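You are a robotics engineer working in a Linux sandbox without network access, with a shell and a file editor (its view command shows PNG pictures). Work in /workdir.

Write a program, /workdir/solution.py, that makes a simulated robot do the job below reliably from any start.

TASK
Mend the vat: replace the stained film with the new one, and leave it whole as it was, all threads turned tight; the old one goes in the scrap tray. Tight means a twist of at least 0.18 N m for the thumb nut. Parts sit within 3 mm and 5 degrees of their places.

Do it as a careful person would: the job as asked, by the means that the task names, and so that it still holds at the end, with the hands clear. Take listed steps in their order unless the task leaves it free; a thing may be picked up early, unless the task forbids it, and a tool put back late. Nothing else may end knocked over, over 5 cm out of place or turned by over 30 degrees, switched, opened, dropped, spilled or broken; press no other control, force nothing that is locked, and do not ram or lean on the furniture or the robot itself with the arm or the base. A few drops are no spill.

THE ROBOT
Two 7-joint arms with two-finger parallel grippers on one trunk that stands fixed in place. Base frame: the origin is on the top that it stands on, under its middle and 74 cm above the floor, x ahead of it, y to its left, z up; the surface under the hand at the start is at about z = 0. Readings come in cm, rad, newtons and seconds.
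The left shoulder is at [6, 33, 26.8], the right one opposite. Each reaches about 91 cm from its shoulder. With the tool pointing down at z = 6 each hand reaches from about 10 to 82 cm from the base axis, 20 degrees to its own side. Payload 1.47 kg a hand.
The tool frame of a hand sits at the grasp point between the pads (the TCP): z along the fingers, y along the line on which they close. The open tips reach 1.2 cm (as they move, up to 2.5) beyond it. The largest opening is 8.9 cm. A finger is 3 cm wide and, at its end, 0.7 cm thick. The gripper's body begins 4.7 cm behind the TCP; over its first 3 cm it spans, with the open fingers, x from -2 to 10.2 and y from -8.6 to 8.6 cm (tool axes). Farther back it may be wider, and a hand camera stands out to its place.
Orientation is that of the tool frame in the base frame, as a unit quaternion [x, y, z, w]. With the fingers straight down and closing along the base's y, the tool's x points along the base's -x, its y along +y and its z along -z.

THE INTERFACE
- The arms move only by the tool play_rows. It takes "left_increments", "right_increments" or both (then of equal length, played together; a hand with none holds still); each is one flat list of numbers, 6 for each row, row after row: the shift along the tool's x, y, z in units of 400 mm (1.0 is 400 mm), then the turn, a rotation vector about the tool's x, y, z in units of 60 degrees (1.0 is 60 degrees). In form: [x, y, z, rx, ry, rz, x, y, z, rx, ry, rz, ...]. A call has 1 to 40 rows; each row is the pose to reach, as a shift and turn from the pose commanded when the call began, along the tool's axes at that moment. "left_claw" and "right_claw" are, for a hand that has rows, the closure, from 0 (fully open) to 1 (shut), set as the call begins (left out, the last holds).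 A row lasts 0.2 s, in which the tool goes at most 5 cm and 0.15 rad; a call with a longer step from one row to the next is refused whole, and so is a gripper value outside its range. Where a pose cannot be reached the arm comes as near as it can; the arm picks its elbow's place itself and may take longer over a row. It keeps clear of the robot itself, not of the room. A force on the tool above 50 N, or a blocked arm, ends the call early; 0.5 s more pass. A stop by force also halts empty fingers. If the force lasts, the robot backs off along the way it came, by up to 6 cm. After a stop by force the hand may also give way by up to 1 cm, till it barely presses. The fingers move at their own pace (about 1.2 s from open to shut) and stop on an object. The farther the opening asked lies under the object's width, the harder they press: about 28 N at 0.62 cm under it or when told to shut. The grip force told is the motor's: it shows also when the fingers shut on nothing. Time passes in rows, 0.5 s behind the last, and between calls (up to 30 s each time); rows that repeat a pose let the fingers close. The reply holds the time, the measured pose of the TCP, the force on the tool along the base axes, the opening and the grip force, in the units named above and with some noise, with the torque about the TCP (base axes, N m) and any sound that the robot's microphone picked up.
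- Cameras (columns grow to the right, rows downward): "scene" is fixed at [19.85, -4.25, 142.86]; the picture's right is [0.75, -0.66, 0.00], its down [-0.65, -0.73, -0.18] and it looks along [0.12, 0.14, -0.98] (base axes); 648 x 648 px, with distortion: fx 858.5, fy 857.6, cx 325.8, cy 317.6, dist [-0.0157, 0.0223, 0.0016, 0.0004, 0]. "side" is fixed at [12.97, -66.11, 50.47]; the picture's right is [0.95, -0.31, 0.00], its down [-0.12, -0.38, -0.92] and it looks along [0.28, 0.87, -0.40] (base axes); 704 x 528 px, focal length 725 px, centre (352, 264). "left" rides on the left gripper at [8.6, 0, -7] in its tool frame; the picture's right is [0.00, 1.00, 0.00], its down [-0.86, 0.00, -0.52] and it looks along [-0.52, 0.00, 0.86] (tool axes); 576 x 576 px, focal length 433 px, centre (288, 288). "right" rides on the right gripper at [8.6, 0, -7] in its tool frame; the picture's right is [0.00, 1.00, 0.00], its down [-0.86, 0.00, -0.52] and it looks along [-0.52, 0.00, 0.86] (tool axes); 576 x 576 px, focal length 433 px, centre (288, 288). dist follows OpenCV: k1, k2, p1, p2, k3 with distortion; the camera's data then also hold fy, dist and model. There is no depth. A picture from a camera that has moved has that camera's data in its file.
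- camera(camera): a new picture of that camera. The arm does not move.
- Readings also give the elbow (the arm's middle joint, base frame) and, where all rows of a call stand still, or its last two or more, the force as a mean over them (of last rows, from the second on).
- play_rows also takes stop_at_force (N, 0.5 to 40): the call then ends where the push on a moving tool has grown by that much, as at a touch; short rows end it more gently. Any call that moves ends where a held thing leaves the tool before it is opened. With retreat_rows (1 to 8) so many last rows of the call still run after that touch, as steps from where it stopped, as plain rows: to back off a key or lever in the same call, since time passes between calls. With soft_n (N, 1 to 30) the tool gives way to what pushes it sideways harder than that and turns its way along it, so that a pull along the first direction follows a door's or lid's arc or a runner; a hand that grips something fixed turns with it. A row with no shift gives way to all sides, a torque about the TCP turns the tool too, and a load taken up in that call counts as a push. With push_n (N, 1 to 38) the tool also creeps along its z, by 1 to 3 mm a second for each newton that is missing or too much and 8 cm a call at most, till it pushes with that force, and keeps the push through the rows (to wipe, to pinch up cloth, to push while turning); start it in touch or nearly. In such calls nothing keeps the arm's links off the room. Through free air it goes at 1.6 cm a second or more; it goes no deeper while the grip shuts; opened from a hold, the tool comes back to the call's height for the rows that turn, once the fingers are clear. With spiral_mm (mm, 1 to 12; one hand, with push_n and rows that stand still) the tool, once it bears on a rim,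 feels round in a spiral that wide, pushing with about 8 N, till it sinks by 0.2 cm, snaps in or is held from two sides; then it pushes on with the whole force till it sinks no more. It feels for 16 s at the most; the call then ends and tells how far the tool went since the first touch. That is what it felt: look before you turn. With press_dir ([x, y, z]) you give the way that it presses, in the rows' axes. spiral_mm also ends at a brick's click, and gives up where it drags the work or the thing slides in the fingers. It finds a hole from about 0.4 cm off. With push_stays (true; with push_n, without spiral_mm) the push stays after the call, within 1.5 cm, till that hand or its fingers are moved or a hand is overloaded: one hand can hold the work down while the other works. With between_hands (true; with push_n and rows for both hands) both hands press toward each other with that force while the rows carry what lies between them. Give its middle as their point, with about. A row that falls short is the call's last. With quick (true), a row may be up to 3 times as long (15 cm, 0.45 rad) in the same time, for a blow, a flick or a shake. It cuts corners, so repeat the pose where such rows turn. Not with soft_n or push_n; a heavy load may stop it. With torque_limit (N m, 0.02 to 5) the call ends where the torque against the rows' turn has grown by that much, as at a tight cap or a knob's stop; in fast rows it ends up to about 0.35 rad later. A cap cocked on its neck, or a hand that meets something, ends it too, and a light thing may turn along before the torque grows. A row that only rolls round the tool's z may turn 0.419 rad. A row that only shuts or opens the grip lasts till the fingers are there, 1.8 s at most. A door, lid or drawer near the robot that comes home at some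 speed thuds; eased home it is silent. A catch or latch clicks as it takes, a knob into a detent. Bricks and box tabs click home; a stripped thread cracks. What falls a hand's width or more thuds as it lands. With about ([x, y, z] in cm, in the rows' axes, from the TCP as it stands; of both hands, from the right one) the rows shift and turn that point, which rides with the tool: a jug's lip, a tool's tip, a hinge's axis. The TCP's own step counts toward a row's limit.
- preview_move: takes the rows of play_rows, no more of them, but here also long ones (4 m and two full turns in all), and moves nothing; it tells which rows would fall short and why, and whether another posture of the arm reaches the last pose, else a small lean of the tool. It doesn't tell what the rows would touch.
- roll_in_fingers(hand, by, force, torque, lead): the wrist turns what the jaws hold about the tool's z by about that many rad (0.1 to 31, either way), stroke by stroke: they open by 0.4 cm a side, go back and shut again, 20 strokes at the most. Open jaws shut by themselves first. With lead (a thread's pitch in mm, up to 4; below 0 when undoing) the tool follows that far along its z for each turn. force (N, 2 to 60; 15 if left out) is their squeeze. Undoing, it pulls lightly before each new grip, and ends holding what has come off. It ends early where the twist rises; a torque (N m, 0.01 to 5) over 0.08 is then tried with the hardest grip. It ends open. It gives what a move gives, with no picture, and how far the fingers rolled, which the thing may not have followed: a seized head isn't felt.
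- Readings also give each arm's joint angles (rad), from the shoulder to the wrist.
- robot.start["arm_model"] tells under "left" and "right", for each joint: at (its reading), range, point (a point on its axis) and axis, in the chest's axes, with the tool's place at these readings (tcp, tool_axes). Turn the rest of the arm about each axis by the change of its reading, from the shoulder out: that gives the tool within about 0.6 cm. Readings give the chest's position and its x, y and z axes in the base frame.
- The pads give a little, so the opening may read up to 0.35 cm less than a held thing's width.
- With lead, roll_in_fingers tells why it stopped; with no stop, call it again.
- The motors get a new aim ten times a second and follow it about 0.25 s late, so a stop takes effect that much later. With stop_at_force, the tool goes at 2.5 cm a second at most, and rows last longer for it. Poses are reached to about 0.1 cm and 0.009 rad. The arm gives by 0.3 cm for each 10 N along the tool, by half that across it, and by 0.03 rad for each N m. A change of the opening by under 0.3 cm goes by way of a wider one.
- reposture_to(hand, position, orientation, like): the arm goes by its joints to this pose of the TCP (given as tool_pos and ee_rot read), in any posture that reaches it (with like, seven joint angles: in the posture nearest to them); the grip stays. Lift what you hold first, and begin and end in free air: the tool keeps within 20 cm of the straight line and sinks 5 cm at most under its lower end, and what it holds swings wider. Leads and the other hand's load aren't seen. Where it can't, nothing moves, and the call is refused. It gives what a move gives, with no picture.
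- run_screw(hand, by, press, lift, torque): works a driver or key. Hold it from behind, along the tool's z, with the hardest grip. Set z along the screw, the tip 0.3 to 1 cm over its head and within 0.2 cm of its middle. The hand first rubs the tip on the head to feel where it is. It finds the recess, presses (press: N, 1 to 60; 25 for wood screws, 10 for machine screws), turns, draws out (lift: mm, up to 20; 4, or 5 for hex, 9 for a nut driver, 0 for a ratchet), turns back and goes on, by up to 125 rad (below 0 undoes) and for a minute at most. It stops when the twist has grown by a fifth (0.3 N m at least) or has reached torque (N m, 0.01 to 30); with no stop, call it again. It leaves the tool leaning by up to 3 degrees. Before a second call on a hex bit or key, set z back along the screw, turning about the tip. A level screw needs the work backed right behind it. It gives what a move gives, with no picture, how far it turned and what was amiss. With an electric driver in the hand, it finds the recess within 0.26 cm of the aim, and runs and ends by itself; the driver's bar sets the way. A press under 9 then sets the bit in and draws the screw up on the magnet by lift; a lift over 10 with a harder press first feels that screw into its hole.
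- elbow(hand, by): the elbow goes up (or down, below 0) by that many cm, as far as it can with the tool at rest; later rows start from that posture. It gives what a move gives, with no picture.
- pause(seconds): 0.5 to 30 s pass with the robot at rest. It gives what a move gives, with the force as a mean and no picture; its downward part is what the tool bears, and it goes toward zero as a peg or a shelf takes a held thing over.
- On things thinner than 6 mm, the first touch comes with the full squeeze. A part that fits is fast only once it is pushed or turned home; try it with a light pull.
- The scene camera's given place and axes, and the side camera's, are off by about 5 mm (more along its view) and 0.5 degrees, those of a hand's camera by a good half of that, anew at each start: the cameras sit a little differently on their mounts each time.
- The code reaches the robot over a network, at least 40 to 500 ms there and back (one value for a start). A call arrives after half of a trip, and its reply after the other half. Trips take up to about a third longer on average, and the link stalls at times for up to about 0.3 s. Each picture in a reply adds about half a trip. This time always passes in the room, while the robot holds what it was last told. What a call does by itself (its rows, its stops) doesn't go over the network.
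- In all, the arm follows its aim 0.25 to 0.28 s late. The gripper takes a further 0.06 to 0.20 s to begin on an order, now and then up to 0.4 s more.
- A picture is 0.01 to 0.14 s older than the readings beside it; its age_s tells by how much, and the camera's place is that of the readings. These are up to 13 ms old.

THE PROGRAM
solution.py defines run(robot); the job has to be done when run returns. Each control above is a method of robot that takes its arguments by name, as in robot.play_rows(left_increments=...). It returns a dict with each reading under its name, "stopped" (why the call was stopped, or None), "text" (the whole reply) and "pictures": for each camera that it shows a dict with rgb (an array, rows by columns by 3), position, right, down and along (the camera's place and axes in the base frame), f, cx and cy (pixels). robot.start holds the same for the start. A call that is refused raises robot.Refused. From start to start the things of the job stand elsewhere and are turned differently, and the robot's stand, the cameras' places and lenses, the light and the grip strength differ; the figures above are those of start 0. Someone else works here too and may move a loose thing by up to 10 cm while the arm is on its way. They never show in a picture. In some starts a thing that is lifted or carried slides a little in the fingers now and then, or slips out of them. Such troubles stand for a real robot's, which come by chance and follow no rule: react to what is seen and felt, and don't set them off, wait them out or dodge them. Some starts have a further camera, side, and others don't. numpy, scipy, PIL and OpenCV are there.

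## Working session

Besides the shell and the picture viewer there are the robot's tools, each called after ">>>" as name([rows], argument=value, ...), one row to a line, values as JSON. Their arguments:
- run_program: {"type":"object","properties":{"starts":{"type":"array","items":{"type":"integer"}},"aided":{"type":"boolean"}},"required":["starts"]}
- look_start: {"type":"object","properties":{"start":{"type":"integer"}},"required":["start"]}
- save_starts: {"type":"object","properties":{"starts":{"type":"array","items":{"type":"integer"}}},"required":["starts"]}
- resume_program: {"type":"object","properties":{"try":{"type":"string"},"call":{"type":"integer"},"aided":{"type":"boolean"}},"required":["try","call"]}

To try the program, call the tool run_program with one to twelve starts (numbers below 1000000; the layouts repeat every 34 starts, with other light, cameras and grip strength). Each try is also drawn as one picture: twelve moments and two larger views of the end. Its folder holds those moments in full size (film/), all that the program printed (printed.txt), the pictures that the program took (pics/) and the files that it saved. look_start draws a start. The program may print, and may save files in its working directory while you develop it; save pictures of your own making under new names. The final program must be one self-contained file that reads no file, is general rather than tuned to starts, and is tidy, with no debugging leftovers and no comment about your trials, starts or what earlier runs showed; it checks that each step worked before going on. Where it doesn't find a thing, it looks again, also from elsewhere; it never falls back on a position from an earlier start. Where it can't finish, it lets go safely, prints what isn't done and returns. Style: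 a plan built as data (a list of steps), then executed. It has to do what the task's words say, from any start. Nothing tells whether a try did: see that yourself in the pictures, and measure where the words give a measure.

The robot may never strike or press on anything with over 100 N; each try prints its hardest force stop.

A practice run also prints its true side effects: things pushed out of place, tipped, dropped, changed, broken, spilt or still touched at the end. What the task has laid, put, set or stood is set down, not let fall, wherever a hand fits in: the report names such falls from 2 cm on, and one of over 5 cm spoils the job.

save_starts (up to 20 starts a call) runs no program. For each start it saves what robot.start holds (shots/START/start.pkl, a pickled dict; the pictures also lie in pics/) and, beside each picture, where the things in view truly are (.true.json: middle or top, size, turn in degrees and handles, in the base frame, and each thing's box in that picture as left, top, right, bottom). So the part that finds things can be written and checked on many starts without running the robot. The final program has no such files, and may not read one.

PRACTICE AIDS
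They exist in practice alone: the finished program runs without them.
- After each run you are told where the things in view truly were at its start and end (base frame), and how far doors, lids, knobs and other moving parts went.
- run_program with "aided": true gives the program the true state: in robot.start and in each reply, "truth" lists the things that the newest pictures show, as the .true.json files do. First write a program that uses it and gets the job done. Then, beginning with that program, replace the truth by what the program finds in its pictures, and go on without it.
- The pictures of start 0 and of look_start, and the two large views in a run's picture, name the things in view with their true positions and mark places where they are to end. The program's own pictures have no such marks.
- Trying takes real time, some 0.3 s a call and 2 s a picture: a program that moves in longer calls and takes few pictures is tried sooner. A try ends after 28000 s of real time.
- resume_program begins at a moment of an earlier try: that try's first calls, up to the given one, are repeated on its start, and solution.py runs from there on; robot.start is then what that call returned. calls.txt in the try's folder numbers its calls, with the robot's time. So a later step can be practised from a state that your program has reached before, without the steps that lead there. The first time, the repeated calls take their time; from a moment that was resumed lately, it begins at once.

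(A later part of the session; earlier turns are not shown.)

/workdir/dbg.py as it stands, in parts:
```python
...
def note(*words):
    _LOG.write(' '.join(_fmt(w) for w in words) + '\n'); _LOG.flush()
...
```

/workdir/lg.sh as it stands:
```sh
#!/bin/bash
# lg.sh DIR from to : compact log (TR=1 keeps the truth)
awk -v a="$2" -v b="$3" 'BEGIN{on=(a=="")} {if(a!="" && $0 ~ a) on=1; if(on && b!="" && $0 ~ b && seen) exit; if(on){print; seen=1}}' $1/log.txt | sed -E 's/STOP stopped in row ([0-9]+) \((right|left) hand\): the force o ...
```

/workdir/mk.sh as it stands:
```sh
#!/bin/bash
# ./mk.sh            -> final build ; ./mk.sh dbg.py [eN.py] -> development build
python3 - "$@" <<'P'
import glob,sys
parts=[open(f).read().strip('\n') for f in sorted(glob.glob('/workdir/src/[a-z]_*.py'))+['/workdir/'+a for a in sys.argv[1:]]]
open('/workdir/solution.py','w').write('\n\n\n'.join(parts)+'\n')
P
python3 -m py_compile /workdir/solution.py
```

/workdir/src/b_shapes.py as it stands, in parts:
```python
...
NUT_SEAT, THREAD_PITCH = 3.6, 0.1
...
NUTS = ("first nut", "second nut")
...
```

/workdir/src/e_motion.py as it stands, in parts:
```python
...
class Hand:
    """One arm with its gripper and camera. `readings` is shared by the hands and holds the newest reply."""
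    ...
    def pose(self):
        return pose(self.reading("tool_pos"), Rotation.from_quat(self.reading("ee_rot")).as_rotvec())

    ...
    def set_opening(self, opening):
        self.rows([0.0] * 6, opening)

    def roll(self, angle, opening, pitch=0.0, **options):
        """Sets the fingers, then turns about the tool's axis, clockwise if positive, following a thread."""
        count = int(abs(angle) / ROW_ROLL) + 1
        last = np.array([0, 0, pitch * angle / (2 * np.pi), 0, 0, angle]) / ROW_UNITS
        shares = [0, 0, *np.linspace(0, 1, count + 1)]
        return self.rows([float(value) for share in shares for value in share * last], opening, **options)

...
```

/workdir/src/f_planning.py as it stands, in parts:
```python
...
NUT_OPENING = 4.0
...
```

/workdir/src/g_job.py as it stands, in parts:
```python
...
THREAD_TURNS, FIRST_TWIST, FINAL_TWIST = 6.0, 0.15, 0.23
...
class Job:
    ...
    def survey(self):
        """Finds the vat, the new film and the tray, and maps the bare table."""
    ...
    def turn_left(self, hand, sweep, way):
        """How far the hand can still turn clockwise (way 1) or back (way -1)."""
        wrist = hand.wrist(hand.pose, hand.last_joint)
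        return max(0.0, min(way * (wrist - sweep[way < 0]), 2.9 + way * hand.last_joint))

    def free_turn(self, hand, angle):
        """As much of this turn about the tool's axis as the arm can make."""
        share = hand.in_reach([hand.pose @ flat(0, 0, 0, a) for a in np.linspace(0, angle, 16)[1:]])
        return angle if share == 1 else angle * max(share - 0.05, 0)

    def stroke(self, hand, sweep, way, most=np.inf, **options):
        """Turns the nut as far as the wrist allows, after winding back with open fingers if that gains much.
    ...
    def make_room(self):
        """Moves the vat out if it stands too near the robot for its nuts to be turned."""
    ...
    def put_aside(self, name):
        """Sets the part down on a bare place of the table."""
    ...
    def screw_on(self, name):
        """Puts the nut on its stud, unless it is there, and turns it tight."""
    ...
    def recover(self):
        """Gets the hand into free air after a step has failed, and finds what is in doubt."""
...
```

```bash
cd /workdir && W=200 ./lg.sh runs/020_start2 "STEP screw the first" "STEP put the vat" | grep -E "torque_limit|push_n=6|twists|STEP|sight foot" | cut -c1-175 | tail -42; grep -n "" runs/020_start1/calls.txt | awk -F'[ :]+' '1' | grep -E " 6(1[0-9]|2[0-9]|3[0-3])\.[0-9]" | head; cat e11.py
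```

```text
STEP screw the first nut tight
sight foot <21.61 -20.27 0.00 y139.6 t0.0> m0.67 n833 c0.96
531.8 r play17 torque_limit=0.15 claw=0.81 p [14.84,-14.29,8.78] psi -76.35 tilt 0.2 F [-2.2,4.1,0.1] T [0.17,0.02,0.06] op 2.69/23 J [0.8,0.5,2.1]
540.5 r play16 torque_limit=0.15 claw=0.81 p [14.79,-14.46,8.74] psi -79.45 tilt 0.2 F [-4.3,0.9,2.0] T [0.04,0.05,0.06] op 2.68/25 J [0.8,0.5,2.2]
549.2 r play16 torque_limit=0.15 claw=0.81 p [14.77,-14.47,8.58] psi -80.02 tilt 0.7 F [-1.5,-1.8,0.5] T [0.0,0.08,-0.05] op 2.68/25 J [0.7,0.6,2.2]
558.0 r play16 torque_limit=0.15 claw=0.81 p [14.72,-14.5,8.41] psi -79.61 tilt 0.4 F [-0.5,-2.3,0.6] T [-0.01,0.03,0.04] op 2.68/24 J [0.8,0.5,2.2]
566.7 r play16 torque_limit=0.15 claw=0.81 p [14.82,-14.4,8.45] psi -80.02 tilt 0.2 F [1.5,3.1,-1.0] T [-0.03,0.05,0.01] op 2.69/22 J [0.7,0.5,2.2]
575.5 r play16 torque_limit=0.15 claw=0.81 p [14.77,-14.51,8.34] psi -79.61 tilt 0.3 F [0.3,-2.0,0.1] T [0.02,-0.01,0.0] op 2.69/25 J [0.8,0.5,2.2]
584.0 r play16 torque_limit=0.15 claw=0.81 p [14.75,-14.37,8.22] psi -80.02 tilt 0.2 F [-4.3,1.3,0.0] T [0.12,-0.16,0.02] op 2.66/25 J [0.8,0.5,2.2]
592.0 r play16 torque_limit=0.15 claw=0.81 p [14.7,-14.51,8.19] psi 80.35 tilt 0.4 F [-0.1,2.2,-0.1] T [-0.01,-0.15,0.0] op 2.66/24 J [1.2,-0.1,-0.2] STOP stopped in row 10 (r
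593.5 r play4 push_n=6 claw=0.81 p [14.7,-14.48,8.18] psi 69.48 tilt 1.1 F [-2.2,-4.4,5.9] T [-0.18,-0.07,0.04] op 2.66/23 J [1.2,-0.0,-0.0]
594.9 r play4 push_n=6 claw=0.81 p [14.7,-14.46,8.1] psi 58.00 tilt 0.8 F [-1.3,-3.3,9.5] T [-0.2,0.0,0.03] op 2.66/24 J [1.1,0.0,0.1]
596.4 r play4 push_n=6 claw=0.81 p [14.71,-14.48,7.97] psi 46.41 tilt 0.6 F [-2.0,2.4,0.1] T [-0.11,-0.03,0.11] op 2.66/24 J [1.1,0.1,0.3]
597.8 r play4 push_n=6 claw=0.81 p [14.71,-14.52,7.82] psi 35.06 tilt 0.5 F [-1.3,-1.5,3.5] T [-0.43,-0.06,0.08] op 2.62/24 J [1.1,0.1,0.5]
twists [0.04,0.03,0.11,0.08]
603.9 r play17 torque_limit=0.15 claw=0.81 p [14.65,-14.58,7.79] psi -133.84 tilt 0.8 F [-3.0,-5.1,9.5] T [-0.07,0.06,0.03] op 2.67/27 J [1.6,-0.6,-2.4] STOP stopped in row 5 
605.3 r play4 push_n=6 claw=0.81 p [14.74,-14.48,7.79] psi -145.09 tilt 0.7 F [-0.5,-1.3,3.0] T [-0.13,-0.27,0.27] op 2.65/27 J [1.5,-0.6,-2.2]
606.8 r play4 push_n=6 claw=0.81 p [14.77,-14.47,7.78] psi -156.46 tilt 0.9 F [-1.9,-4.1,5.7] T [-0.2,-0.03,0.19] op 2.65/27 J [1.5,-0.5,-2.1]
608.2 r play4 push_n=6 claw=0.81 p [14.77,-14.49,7.78] psi -167.94 tilt 0.8 F [-1.9,-3.2,5.7] T [-0.18,-0.09,0.31] op 2.68/27 J [1.5,-0.5,-1.9]
609.7 r play4 push_n=6 claw=0.81 p [14.84,-14.47,7.79] psi -179.20 tilt 0.8 F [3.7,-2.8,6.9] T [-0.07,-0.12,0.35] op 2.68/27 J [1.4,-0.4,-1.7]
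twists [0.27,0.19,0.31,0.35]
sight foot <21.43 -20.32 0.00 y139.8 t0.0> m0.44 n1119 c0.74
STEP screw the second nut tight
sight foot <21.07 -20.61 0.00 y137.2 t0.0> m0.69 n781 c0.98
656.6 r play16 torque_limit=0.15 claw=0.81 p [27.76,-26.54,8.8] psi -120.52 tilt 1.3 F [-4.6,0.4,4.8] T [-0.11,-0.23,0.02] op 2.62/22 J [0.1,0.3,2.2]
666.5 r play16 torque_limit=0.15 claw=0.81 p [27.75,-26.62,8.74] psi -121.44 tilt 1.2 F [0.1,0.3,-4.9] T [-0.06,-0.01,0.0] op 2.69/25 J [0.0,0.3,2.2]
676.0 r play16 torque_limit=0.15 claw=0.81 p [27.78,-26.62,8.73] psi -122.01 tilt 1.0 F [-1.9,-3.5,1.7] T [-0.14,-0.23,0.07] op 2.67/25 J [0.0,0.3,2.2]
684.7 r play16 torque_limit=0.15 claw=0.81 p [27.77,-26.52,8.65] psi -121.44 tilt 1.3 F [2.5,-2.4,1.0] T [-0.13,-0.15,0.04] op 2.71/22 J [0.0,0.3,2.2]
693.5 r play16 torque_limit=0.15 claw=0.81 p [27.7,-26.63,8.54] psi -121.60 tilt 1.3 F [0.6,1.4,-0.3] T [-0.13,-0.27,0.0] op 2.69/25 J [0.0,0.3,2.2]
702.2 r play16 torque_limit=0.15 claw=0.81 p [27.76,-26.51,8.51] psi -121.85 tilt 1.5 F [-2.0,3.4,2.1] T [-0.08,-0.19,0.05] op 2.62/27 J [0.1,0.3,2.2]
711.4 r play16 torque_limit=0.15 claw=0.81 p [27.75,-26.55,8.35] psi -121.85 tilt 1.3 F [-1.1,0.8,0.6] T [-0.12,-0.3,-0.02] op 2.69/22 J [0.1,0.3,2.2]
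718.7 r play16 torque_limit=0.15 claw=0.81 p [27.73,-26.57,8.42] psi 63.44 tilt 1.0 F [-0.2,-0.2,0.5] T [-0.05,-0.03,0.03] op 2.67/24 J [0.6,-0.4,-0.6] STOP stopped in row 9 (
720.1 r play4 push_n=6 claw=0.81 p [27.74,-26.57,8.42] psi 52.97 tilt 1.0 F [-0.7,-1.2,2.1] T [0.03,-0.02,0.18] op 2.67/25 J [0.5,-0.3,-0.4]
721.6 r play4 push_n=6 claw=0.81 p [27.76,-26.57,8.4] psi 41.36 tilt 0.9 F [-3.3,-1.3,7.8] T [-0.15,0.02,0.33] op 2.67/24 J [0.5,-0.3,-0.2]
723.0 r play4 push_n=6 claw=0.81 p [27.84,-26.54,8.42] psi 30.01 tilt 1.4 F [0.3,-0.5,4.2] T [0.02,0.01,0.37] op 2.66/24 J [0.5,-0.3,-0.1]
724.5 r play4 push_n=6 claw=0.81 p [27.85,-26.59,8.41] psi 18.76 tilt 1.2 F [1.5,-0.9,5.1] T [-0.06,-0.03,0.44] op 2.66/24 J [0.4,-0.2,0.1]
twists [0.18,0.33,0.37,0.44]
sight foot <21.17 -20.50 0.00 y136.8 t0.0> m0.80 n1285 c0.84
330:330 611.4 s play_rows
331:331 611.6 s preview_move
332:332 616.3 s play_rows
333:333 616.5 s preview_move
334:334 621.4 s play_rows
335:335 621.6 s preview_move
336:336 626.2 s play_rows
337:337 626.4 s preview_move
338:338 630.3 s play_rows
339:339 630.5 s preview_move
def run(robot):
    job = Job(robot); job.survey(); job.make_room()
    for name in NUTS:
        h, sweep = job.reach_for_nut(name)
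        for rep in range(2):
            tw = []
            job.stroke(h, sweep, -1, most=0.05)
            for i in range(14):
                job.stroke(h, sweep, -1, most=0.05); tw.append(h.twist)
            note('LOOSEN', tw)
            if rep == 0:
                job.stroke(h, sweep, -1, most=4)
                job.tighten(h, name, sweep)
                h.set_opening(4.0)
        job.tighten(h, name, sweep)
        job.let_go(h, name)
        job.check_home(h, name)
```

```bash
cd /workdir && cat > e12.py <<'E'
def tr(robot, h):
    r = robot.camera(camera=h.name)
    out = []
    for t in r.get('truth') or []:
        if t['name'] in ('vat foot', 'vat wall') or (t['name'] == 'thumb nut' and np.linalg.norm(np.array(t['centre'][:2]) - h.pose[:2, 3]) < 3):
            out.append('%s %s z%s y%s t%s' % (t['name'][-4:], t['centre'][:2], t['foot_top_z'], t['yaw'], t['tilt']))
    note('  TRUTH', '; '.join(out), 'tw %.2f' % r[h.name + '_torque'][2])
def run(robot):
    readings = dict(robot.start)
    class R:
        pass
    h = Hand.__new__(Hand); h.robot, h.readings, h.name = robot, readings, 'right'; h.load = None
    tr(robot, h)
    h.roll(2.4, 1.7, THREAD_PITCH)
    tr(robot, h)
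    for i in range(16):
        h.roll(0.2, 1.7, THREAD_PITCH)
        tr(robot, h)
E
./mk.sh dbg.py e12.py
```

```text
(no output)
```

>>> resume_program(try="020_start1", call=336, aided=true)

```text
start 1: the program crashed; ended at 620 s after 1 calls; force stops 0; side effects: none; picture: runs/021_start1/film.png
truly, at the start (base frame, cm): vat foot middle [22.6, -10.2, 2.5], turned -124.0 degrees; new film middle [29.3, -40.0, 0.5], turned -4.0 degrees; seal frame middle [22.6, -10.2, 2.2], turned -124.0 degrees; vat wall middle [22.6, -10.2, 4.0], turned -124.0 degrees; thumb nut middle [27.7, -2.8, 5.3], turned -124.0 degrees; thumb nut middle [17.6, -17.6, 5.3], turned -124.0 degrees; stained film middle [22.6, -10.2, 1.4], turned -124.0 degrees; scrap tray top [34.6, 14.5, 0.4], turned 0.0 degrees; vat leaflet middle [53.1, -24.5, 13.3], turned -95.0 degrees; scrap tray middle [34.6, 14.5, 1.3], turned 0.0 degrees
truly, at the end (base frame, cm): vat foot middle [20.8, -6.0, 2.5], turned -124.0 degrees; new film middle [20.8, -6.0, 1.4], turned 56.0 degrees; seal frame middle [27.0, 32.0, 0.5], turned -180.0 degrees; vat wall middle [20.8, -5.9, 3.1], turned -124.0 degrees; thumb nut middle [20.7, -4.8, 2.3], turned -44.0 degrees; thumb nut middle [32.9, -18.0, 1.8], turned -115.0 degrees; stained film middle [34.5, 15.6, 0.9], turned -179.0 degrees; scrap tray top [34.6, 14.5, 0.4], turned 0.0 degrees; scrap tray middle [34.6, 14.5, 1.3], turned 0.0 degrees; vat leaflet middle [53.1, -24.5, 13.3], turned -95.0 degrees
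Traceback (most recent call last):
  File "solution.py", line 1752, in run
    tr(robot, h)
    ~~^^^^^^^^^^
  File "solution.py", line 1746, in tr
    note('  TRUTH', '; '.join(out), 'tw %.2f' % r[h.name + '_torque'][2])
                                                ~^^^^^^^^^^^^^^^^^^^^
KeyError: 'right_torque'
```

```bash
cd /workdir && cat > e12.py <<'E'
def tr(h):
    r = h.robot.camera(camera=h.name)
    out = []
    for t in r.get('truth') or []:
        if t['name'] in ('vat foot', 'vat wall') or (t['name'] == 'thumb nut' and np.linalg.norm(np.array(t['centre'][:2]) - h.pose[:2, 3]) < 3):
            out.append('%s %s z%s y%s t%s' % (t['name'][-4:], t['centre'][:2], t['foot_top_z'], t['yaw'], t['tilt']))
    note('  TRUTH', '; '.join(out))
def tighten(self, hand, name, sweep):
    turned = 0.0
    while turned < 2 * np.pi * 5.75:
        angle, stopped = self.stroke(hand, sweep, 1, most=2 * np.pi * 5.76 - turned, torque_limit=FIRST_TWIST)
        turned += angle
    hand.roll(self.free_turn(hand, -self.turn_left(hand, sweep, -1)), NUT_OPENING)
    tr(hand)
    for i in range(20):
        angle, stopped = self.stroke(hand, sweep, 1, most=0.2)
        turned += angle
        tw = [hand.twist]
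        if tw[0] > 0.12:
            for k in range(3):
                hand.set_opening(None); tw.append(hand.twist)
        note('turned %.3f' % (turned / 2 / np.pi), tw)
        if i > 5: tr(hand)
Job.tighten = tighten
def run(robot):
    job = Job(robot); job.survey(); job.make_room()
    for name in NUTS: job.put_aside(name)
    for name in NUTS:
        note('STEP', name)
        try: job.screw_on(name)
        except Trouble as t:
            note('TROUBLE', t); job.recover()
E
./mk.sh dbg.py e12.py
```

```text
(no output)
```

>>> run_program(starts=[1,3,9], aided=true)

```text
start 1: the program ran to its end; ended at 498 s after 293 calls; force stops 0; side effects: none; picture: runs/022_start1/film.png
truly, at the start (base frame, cm): vat foot middle [22.6, -10.2, 2.5], turned -124.0 degrees; new film middle [29.3, -40.0, 0.5], turned -4.0 degrees; seal frame middle [22.6, -10.2, 2.2], turned -124.0 degrees; vat wall middle [22.6, -10.2, 4.0], turned -124.0 degrees; thumb nut middle [27.7, -2.8, 5.3], turned -124.0 degrees; thumb nut middle [17.6, -17.6, 5.3], turned -124.0 degrees; stained film middle [22.6, -10.2, 1.4], turned -124.0 degrees; scrap tray top [34.6, 14.5, 0.4], turned 0.0 degrees; vat leaflet middle [53.1, -24.5, 13.3], turned -95.0 degrees; scrap tray middle [34.6, 14.5, 1.3], turned 0.0 degrees
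truly, at the end (base frame, cm): vat foot middle [15.3, -2.7, 2.5], turned -147.0 degrees; new film middle [29.3, -40.0, 0.5], turned -4.0 degrees; seal frame middle [15.2, -2.7, 2.3], turned -147.0 degrees; vat wall middle [15.2, -2.7, 4.0], turned -148.0 degrees; thumb nut middle [22.9, 2.1, 5.3], turned -31.0 degrees; thumb nut middle [32.8, -18.1, 1.8], turned -132.0 degrees; stained film middle [15.2, -2.7, 1.4], turned -147.0 degrees; scrap tray top [34.6, 14.5, 0.4], turned 0.0 degrees; vat leaflet middle [53.1, -24.5, 13.3], turned -95.0 degrees; towing post middle [25.6, -55.5, 1.4], turned -86.0 degrees; life raft middle [33.1, -55.5, 1.1], turned -92.0 degrees; bollard middle [25.6, -62.5, 1.0], turned -102.0 degrees; smoke stack middle [33.1, -62.5, 2.0], turned -81.0 degrees; crane post middle [25.6, -69.5, 2.2], turned -101.0 degrees; radar scanner middle [39.4, -54.5, 0.8], turned -93.0 degrees; anchor windlass middle [33.1, -69.5, 1.2], turned -89.0 degrees

start 3: the program crashed; ended at 321 s after 152 calls; force stops 0; side effects: none; picture: runs/022_start3/film.png
truly, at the start (base frame, cm): vat foot middle [20.8, -14.5, 2.5], turned -110.0 degrees; new film middle [33.7, -43.0, 0.5], turned 11.0 degrees; seal frame middle [20.8, -14.5, 2.2], turned -110.0 degrees; vat wall middle [20.8, -14.5, 4.0], turned -110.0 degrees; thumb nut middle [23.8, -6.0, 5.3], turned -110.0 degrees; thumb nut middle [17.7, -22.9, 5.3], turned -110.0 degrees; stained film middle [20.8, -14.5, 1.4], turned -110.0 degrees; scrap tray top [34.6, 9.5, 0.4], turned 0.0 degrees; scrap tray middle [34.6, 9.5, 1.3], turned 0.0 degrees; vat leaflet middle [56.8, -21.7, 13.3], turned -92.0 degrees; radar scanner middle [39.4, -59.5, 0.8], turned -93.0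 degrees; life raft middle [33.1, -60.5, 1.1], turned -92.0 degrees; towing post middle [25.6, -60.5, 1.4], turned -86.0 degrees; deckhouse middle [47.1, -68.0, 1.7], turned -91.0 degrees
truly, at the end (base frame, cm): vat foot middle [24.8, -17.5, 2.5], turned -64.0 degrees; new film middle [33.7, -43.0, 0.5], turned 11.0 degrees; seal frame middle [24.8, -17.5, 2.3], turned -64.0 degrees; vat wall middle [24.8, -17.5, 4.0], turned -64.0 degrees; thumb nut middle [11.0, -9.9, 1.8], turned -98.0 degrees; thumb nut middle [33.1, -30.9, 1.8], turned 120.0 degrees; stained film middle [24.8, -17.5, 1.4], turned -64.0 degrees; scrap tray top [34.6, 9.5, 0.4], turned 0.0 degrees; vat leaflet middle [56.8, -21.7, 13.3], turned -92.0 degrees; charcoal cartridge middle [36.8, 53.0, 2.9], turned -90.0 degrees; radar scanner middle [39.4, -59.5, 0.8], turned -93.0 degrees; life raft middle [33.1, -60.5, 1.1], turned -92.0 degrees; towing post middle [25.6, -60.5, 1.4], turned -86.0 degrees; smoke stack middle [33.1, -67.5, 2.0], turned -81.0 degrees; deckhouse middle [47.1, -68.0, 1.7], turned -91.0 degrees; scrap tray middle [34.6, 9.5, 1.3], turned 0.0 degrees
Traceback (most recent call last):
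  File "solution.py", line 1766, in run
    for name in NUTS: job.put_aside(name)
                      ~~~~~~~~~~~~~^^^^^^
  File "solution.py", line 1564, in put_aside
    self.set_down(hand, target)
    ~~~~~~~~~~~~~^^^^^^^^^^^^^^
  File "solution.py", line 1358, in set_down
    self.confirm(hand, name)
    ~~~~~~~~~~~~^^^^^^^^^^^^
  File "solution.py", line 1166, in confirm
    raise Trouble(f"the {unit} is not where it was")
<run_path>.Trouble: the second nut is not where it was

start 9: the program ran to its end; ended at 565 s after 409 calls; force stops 0; side effects: none; picture: runs/022_start9/film.png
truly, at the start (base frame, cm): vat foot middle [18.9, -10.9, 2.5], turned -78.0 degrees; new film middle [31.8, -22.1, 0.5], turned 29.0 degrees; seal frame middle [18.9, -10.9, 2.2], turned -78.0 degrees; vat wall middle [18.9, -10.9, 4.0], turned -78.0 degrees; thumb nut middle [17.0, -2.1, 5.3], turned -78.0 degrees; thumb nut middle [20.8, -19.7, 5.3], turned -78.0 degrees; stained film middle [18.9, -10.9, 1.4], turned -78.0 degrees; scrap tray top [34.6, 24.5, 0.4], turned 0.0 degrees; vat leaflet middle [59.7, -8.7, 13.3], turned -88.0 degrees; scrap tray middle [34.6, 24.5, 1.3], turned 0.0 degrees
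truly, at the end (base frame, cm): vat foot middle [12.8, -2.4, 2.5], turned -115.0 degrees; new film middle [31.8, -22.1, 0.5], turned 29.0 degrees; seal frame middle [12.8, -2.4, 2.2], turned -115.0 degrees; vat wall middle [12.8, -2.4, 4.0], turned -115.0 degrees; thumb nut middle [16.5, 5.8, 5.3], turned -147.0 degrees; thumb nut middle [9.0, -10.5, 5.3], turned -103.0 degrees; stained film middle [12.8, -2.4, 1.3], turned -115.0 degrees; scrap tray top [34.6, 24.5, 0.4], turned 0.0 degrees; battery pack middle [18.8, 62.0, 1.1], turned -101.0 degrees; vent cap middle [28.3, 62.0, 1.3], turned -90.0 degrees; charcoal cartridge middle [36.8, 68.0, 2.9], turned -90.0 degrees; scrap tray middle [34.6, 24.5, 1.3], turned 0.0 degrees; filter chassis middle [26.8, 83.0, 1.1], turned -90.0 degrees
```

```bash
cd /workdir; W=170 ./lg.sh runs/022_start9 "STEP first" | grep -E "TRUTH|turned|STEP|play4 claw" | awk '/play4/{l=$0; sub(/.* p /,"p ",l); next} /turned/{printf "%s | %s\n", $0, l; next} {print}' | cut -c1-170
```

```text
STEP first nut
TRUTH foot [15.6,-3.1] z[0.0,5.0] y-93.0 t0; wall [15.6,-3.1] z[2.7,5.3] y-93.0 t0;  nut [16.1,5.9] z[3.6,7.1] y-7.0 t0
turned 5.793 [0.03] | p [16.21,5.97,8.25] psi -130.10 tilt 0.8 F [-0.5,2.1,-0.2] T [-0.01,0.01,0.03] op 2.67/24 J [0.6,0.8,-2.7]
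turned 5.825 [0.03] | p [16.22,5.93,8.27] psi -141.46 tilt 0.7 F [-0.6,3.6,-0.6] T [-0.05,-0.02,0.03] op 2.67/25 J [0.6,0.8,-2.5]
turned 5.856 [0.0] | p [16.23,5.92,8.27] psi -152.82 tilt 0.6 F [0.1,0.2,1.0] T [0.03,0.02,0.0] op 2.67/25 J [0.6,0.7,-2.3]
turned 5.888 [0.03] | p [16.23,5.9,8.26] psi -164.37 tilt 0.6 F [2.1,-0.5,-0.7] T [0.02,-0.02,0.03] op 2.67/25 J [0.6,0.7,-2.1]
turned 5.920 [0.03] | p [16.23,5.88,8.26] psi -175.76 tilt 0.6 F [1.7,-1.7,1.0] T [0.33,0.01,0.03] op 2.67/24 J [0.6,0.7,-1.9]
turned 5.951 [0.01] | p [16.23,5.87,8.24] psi 173.01 tilt 0.6 F [0.9,-1.6,1.8] T [0.25,0.03,0.01] op 2.67/24 J [0.6,0.7,-1.7]
turned 5.984 [-0.03] | p [16.23,5.85,8.23] psi 161.36 tilt 0.5 F [-0.2,-1.8,-0.2] T [0.25,-0.01,-0.03] op 2.67/24 J [0.6,0.7,-1.5]
TRUTH foot [15.6,-3.1] z[0.0,5.0] y-93.0 t0; wall [15.6,-3.1] z[2.7,5.3] y-93.0 t0;  nut [16.1,5.9] z[3.6,7.1] y-87.0 t0
turned 6.015 [0.04] | p [16.22,5.84,8.23] psi 149.98 tilt 0.5 F [-0.9,0.6,0.3] T [-0.03,0.05,0.04] op 2.67/25 J [0.6,0.7,-1.3]
TRUTH foot [15.6,-3.1] z[0.0,5.0] y-93.0 t0; wall [15.6,-3.1] z[2.7,5.3] y-93.0 t0;  nut [16.1,5.9] z[3.6,7.1] y-98.0 t0
turned 6.047 [0.03] | p [16.2,5.83,8.23] psi 138.52 tilt 0.7 F [-0.4,-0.6,0.5] T [0.01,-0.02,0.03] op 2.67/24 J [0.6,0.7,-1.1]
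TRUTH foot [15.6,-3.1] z[0.0,5.0] y-93.0 t0; wall [15.6,-3.1] z[2.7,5.3] y-93.0 t0;  nut [16.1,5.9] z[3.6,7.1] y-110.0 t0
turned 6.079 [0.04] | p [16.19,5.83,8.23] psi 127.12 tilt 0.9 F [1.3,-2.8,0.0] T [-0.15,-0.11,0.04] op 2.67/25 J [0.6,0.7,-0.9]
TRUTH foot [15.6,-3.1] z[0.0,5.0] y-93.0 t0; wall [15.6,-3.1] z[2.7,5.3] y-93.0 t0;  nut [16.1,5.9] z[3.6,7.1] y-121.0 t0
turned 6.111 [-0.01] | p [16.18,5.97,8.26] psi 115.48 tilt 0.7 F [0.5,2.2,-0.6] T [0.1,0.12,-0.01] op 2.67/24 J [0.6,0.7,-0.7]
TRUTH foot [15.6,-3.0] z[0.0,5.0] y-94.0 t0; wall [15.6,-3.0] z[2.7,5.3] y-94.0 t0;  nut [16.1,6.0] z[3.6,7.1] y-132.0 t0
turned 6.143 [0.05] | p [16.27,5.96,8.24] psi 103.97 tilt 0.7 F [0.0,2.7,-0.4] T [0.05,-0.03,0.05] op 2.67/25 J [0.6,0.7,-0.5]
TRUTH foot [15.5,-3.0] z[0.0,5.0] y-94.0 t0; wall [15.5,-3.0] z[2.7,5.3] y-94.0 t0;  nut [16.2,6.0] z[3.6,7.1] y-143.0 t0
turned 6.175 [0.05] | p [16.22,5.96,8.28] psi 92.43 tilt 0.6 F [1.3,3.2,-0.9] T [0.17,0.04,0.05] op 2.67/24 J [0.6,0.7,-0.3]
TRUTH foot [15.4,-2.9] z[0.0,5.0] y-95.0 t0; wall [15.4,-2.9] z[2.7,5.4] y-95.0 t0;  nut [16.2,6.0] z[3.6,7.1] y-153.0 t0
turned 6.207 [0.17,0.0,0.05,-0.02] | p [16.17,6.01,8.29] psi 80.99 tilt 1.0 F [1.2,-0.9,-0.6] T [-0.29,-0.01,0.17] op 2.63/25 J [0.7,0.7,-0.1]
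TRUTH foot [15.1,-2.9] z[0.0,5.0] y-97.0 t0; wall [15.1,-2.9] z[2.7,5.3] y-97.0 t0;  nut [16.2,6.1] z[3.6,7.1] y-163.0 t0
turned 6.239 [0.05] | p [16.11,5.91,8.36] psi 69.80 tilt 0.8 F [3.1,4.6,-1.3] T [0.72,-0.5,0.05] op 2.63/25 J [0.7,0.7,0.1]
TRUTH foot [14.8,-2.9] z[0.0,5.0] y-99.0 t0; wall [14.8,-2.9] z[2.7,5.3] y-99.0 t0;  nut [16.2,6.0] z[3.6,7.1] y-172.0 t0
turned 6.270 [0.05] | p [16.14,6.02,8.38] psi 58.41 tilt 0.6 F [1.6,5.5,0.1] T [-0.08,-0.03,0.05] op 2.63/25 J [0.7,0.6,0.3]
TRUTH foot [14.5,-2.7] z[0.0,5.1] y-101.0 t0; wall [14.5,-2.7] z[2.7,5.4] y-101.0 t0;  nut [16.2,6.1] z[3.6,7.1] y179.0 t0
turned 6.303 [0.05] | p [16.17,5.93,8.36] psi 46.78 tilt 0.8 F [0.9,3.4,0.2] T [0.02,-0.01,0.05] op 2.68/25 J [0.7,0.6,0.5]
TRUTH foot [14.1,-2.7] z[0.0,5.0] y-104.0 t0; wall [14.1,-2.7] z[2.7,5.4] y-104.0 t0;  nut [16.3,6.0] z[3.6,7.1] y169.0 t0
turned 6.335 [-0.01] | p [16.16,5.91,8.33] psi 35.17 tilt 0.7 F [-0.5,0.0,5.8] T [-0.15,-0.25,-0.01] op 2.68/25 J [0.7,0.6,0.7]
TRUTH foot [13.7,-2.6] z[0.0,5.0] y-107.0 t0; wall [13.7,-2.6] z[2.7,5.4] y-107.0 t0;  nut [16.3,6.0] z[3.6,7.1] y161.0 t0
turned 6.366 [0.02] | p [16.08,5.94,8.33] psi 24.02 tilt 0.7 F [-0.6,2.5,0.2] T [-0.02,0.02,0.02] op 2.63/24 J [0.7,0.6,0.9]
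TRUTH foot [13.2,-2.4] z[0.0,5.0] y-110.0 t0; wall [13.2,-2.4] z[2.7,5.4] y-110.0 t0;  nut [16.3,6.0] z[3.6,7.1] y157.0 t0
turned 6.397 [0.1] | p [16.28,5.89,8.29] psi 12.63 tilt 1.0 F [-1.5,-4.5,13.2] T [-0.02,-0.13,0.1] op 2.68/24 J [0.7,0.6,1.1]
TRUTH foot [12.9,-2.3] z[0.0,5.1] y-113.0 t0; wall [12.9,-2.4] z[2.7,5.4] y-114.0 t0;  nut [16.5,5.9] z[3.6,7.1] y150.0 t0
STEP second nut
TRUTH foot [12.8,-2.4] z[0.0,5.0] y-114.0 t0; wall [12.8,-2.4] z[2.7,5.3] y-114.0 t0;  nut [9.2,-10.6] z[3.6,7.1] y36.0 t0
turned 5.784 [0.03] | p [9.18,-10.56,8.3] psi -149.26 tilt 0.6 F [1.6,-3.8,2.0] T [-0.18,-0.03,0.03] op 2.69/24 J [1.7,-0.3,-2.0]
turned 5.816 [0.06] | p [9.18,-10.57,8.3] psi -160.66 tilt 0.5 F [-0.9,-0.4,1.6] T [-0.31,-0.08,0.06] op 2.69/25 J [1.6,-0.3,-1.9]
turned 5.848 [0.0] | p [9.18,-10.57,8.29] psi -172.20 tilt 0.5 F [0.5,-2.6,0.4] T [-0.23,-0.03,0.0] op 2.69/24 J [1.6,-0.2,-1.7]
turned 5.880 [0.04] | p [9.16,-10.57,8.29] psi 176.22 tilt 0.5 F [0.2,-2.6,0.9] T [-0.2,-0.04,0.04] op 2.69/24 J [1.6,-0.2,-1.5]
turned 5.911 [0.06] | p [9.16,-10.58,8.29] psi 165.07 tilt 0.5 F [-0.1,-0.2,0.7] T [-0.31,0.04,0.06] op 2.69/24 J [1.6,-0.2,-1.3]
turned 5.943 [0.05] | p [9.16,-10.59,8.28] psi 153.51 tilt 0.3 F [0.3,-2.5,0.7] T [-0.21,0.0,0.05] op 2.69/25 J [1.5,-0.1,-1.2]
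turned 5.974 [0.05] | p [9.16,-10.6,8.28] psi 142.19 tilt 0.3 F [2.1,-2.9,0.9] T [-0.22,0.03,0.05] op 2.69/24 J [1.5,-0.1,-1.0]
TRUTH foot [12.8,-2.4] z[0.0,5.0] y-114.0 t0; wall [12.8,-2.4] z[2.7,5.3] y-114.0 t0;  nut [9.1,-10.6] z[3.6,7.1] y-44.0 t0
turned 6.006 [0.11] | p [9.15,-10.61,8.28] psi 130.82 tilt 0.3 F [0.3,-2.0,0.1] T [-0.03,0.0,0.11] op 2.69/25 J [1.5,-0.0,-0.8]
TRUTH foot [12.8,-2.4] z[0.0,5.0] y-114.0 t0; wall [12.8,-2.4] z[2.7,5.3] y-114.0 t0;  nut [9.1,-10.6] z[3.6,7.1] y-56.0 t0
turned 6.038 [0.14,0.05,0.1,0.06] | p [9.14,-10.61,8.28] psi 119.33 tilt 0.3 F [1.4,-2.6,2.5] T [-0.05,-0.01,0.14] op 2.69/25 J [1.4,0.0,-0.7]
TRUTH foot [12.8,-2.4] z[0.0,5.0] y-114.0 t0; wall [12.8,-2.4] z[2.7,5.3] y-114.0 t0;  nut [9.1,-10.6] z[3.6,7.1] y-67.0 t0
turned 6.069 [0.17,0.13,0.1,0.09] | p [9.13,-10.61,8.27] psi 107.98 tilt 0.3 F [0.8,-4.4,1.5] T [-0.05,0.0,0.17] op 2.69/24 J [1.4,0.1,-0.5]
TRUTH foot [12.8,-2.4] z[0.0,5.0] y-114.0 t0; wall [12.8,-2.4] z[2.7,5.3] y-114.0 t0;  nut [9.1,-10.6] z[3.6,7.1] y-79.0 t0
turned 6.099 [0.39,0.28,0.18,0.13] | p [9.12,-10.62,8.29] psi 96.89 tilt 0.4 F [2.0,-4.0,2.7] T [-0.08,0.08,0.39] op 2.69/25 J [1.4,0.1,-0.3]
TRUTH foot [12.8,-2.3] z[0.0,5.0] y-114.0 t0; wall [12.8,-2.4] z[2.7,5.3] y-114.0 t0;  nut [9.1,-10.6] z[3.6,7.1] y-90.0 t0
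turned 6.130 [0.37,0.28,0.2,0.18] | p [9.08,-10.51,8.29] psi 85.22 tilt 0.4 F [-0.4,-1.7,-0.4] T [0.01,0.03,0.37] op 2.69/24 J [1.3,0.2,-0.1]
TRUTH foot [12.8,-2.3] z[0.0,5.0] y-114.0 t0; wall [12.8,-2.4] z[2.7,5.3] y-114.0 t0;  nut [9.1,-10.5] z[3.6,7.1] y-98.0 t0
turned 6.159 [0.42,0.27,0.2,0.16] | p [9.1,-10.49,8.31] psi 74.31 tilt 0.3 F [-3.7,-1.9,0.3] T [-0.03,0.13,0.42] op 2.65/25 J [1.3,0.2,0.0]
TRUTH foot [12.8,-2.3] z[0.0,5.0] y-114.0 t0; wall [12.8,-2.4] z[2.7,5.3] y-114.0 t0;  nut [9.1,-10.5] z[3.6,7.1] y-99.0 t0
turned 6.191 [0.37,0.27,0.12,0.18] | p [9.15,-10.45,8.28] psi 62.42 tilt 0.5 F [-3.1,-1.0,1.6] T [-0.01,0.15,0.37] op 2.70/25 J [1.2,0.3,0.2]
TRUTH foot [12.8,-2.3] z[0.0,5.0] y-114.0 t0; wall [12.8,-2.4] z[2.7,5.3] y-114.0 t0;  nut [9.1,-10.5] z[3.6,7.1] y-100.0 t0
turned 6.221 [0.45,0.3,0.19,0.16] | p [9.11,-10.51,8.32] psi 51.18 tilt 0.6 F [-3.2,-0.2,0.4] T [-0.02,0.04,0.45] op 2.64/25 J [1.2,0.3,0.4]
TRUTH foot [12.8,-2.3] z[0.0,5.0] y-114.0 t0; wall [12.8,-2.4] z[2.7,5.3] y-114.0 t0;  nut [9.1,-10.5] z[3.6,7.1] y-100.0 t0
turned 6.252 [0.36,0.24,0.21,0.11] | p [9.19,-10.46,8.32] psi 39.41 tilt 0.5 F [0.3,-0.9,0.3] T [0.0,0.03,0.36] op 2.67/25 J [1.2,0.3,0.5]
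TRUTH foot [12.8,-2.3] z[0.0,5.0] y-114.0 t0; wall [12.8,-2.4] z[2.7,5.3] y-114.0 t0;  nut [9.1,-10.5] z[3.6,7.1] y-101.0 t0
turned 6.282 [0.45,0.18,0.06,0.22] | p [9.2,-10.42,8.33] psi 28.35 tilt 0.6 F [-0.1,0.4,1.4] T [-0.04,-0.05,0.45] op 2.67/24 J [1.2,0.4,0.7]
TRUTH foot [12.8,-2.3] z[0.0,5.0] y-115.0 t0; wall [12.8,-2.4] z[2.7,5.3] y-115.0 t0;  nut [9.0,-10.5] z[3.6,7.1] y-102.0 t0
turned 6.313 [0.38,0.19,0.25,0.24] | p [9.09,-10.52,8.31] psi 16.80 tilt 0.6 F [-2.8,-0.1,4.0] T [0.03,0.06,0.38] op 2.63/25 J [1.1,0.4,0.9]
TRUTH foot [12.8,-2.3] z[0.0,5.0] y-115.0 t0; wall [12.8,-2.4] z[2.7,5.3] y-115.0 t0;  nut [9.0,-10.5] z[3.6,7.1] y-103.0 t0
turned 6.344 [0.36,0.19,0.09,0.04] | p [9.22,-10.54,8.29] psi 5.04 tilt 0.5 F [-0.1,-0.6,4.8] T [-0.04,0.01,0.36] op 2.67/24 J [1.1,0.5,1.1]
TRUTH foot [12.8,-2.4] z[0.0,5.0] y-115.0 t0; wall [12.8,-2.4] z[2.7,5.3] y-115.0 t0;  nut [9.0,-10.5] z[3.6,7.1] y-103.0 t0
turned 6.374 [0.41,0.19,0.05,0.05] | p [9.16,-10.55,8.28] psi -6.19 tilt 0.3 F [0.8,-0.5,1.0] T [-0.07,0.02,0.41] op 2.67/25 J [1.1,0.5,1.2]
TRUTH foot [12.8,-2.4] z[0.0,5.0] y-115.0 t0; wall [12.8,-2.4] z[2.7,5.3] y-115.0 t0;  nut [9.0,-10.5] z[3.6,7.1] y-103.0 t0
```

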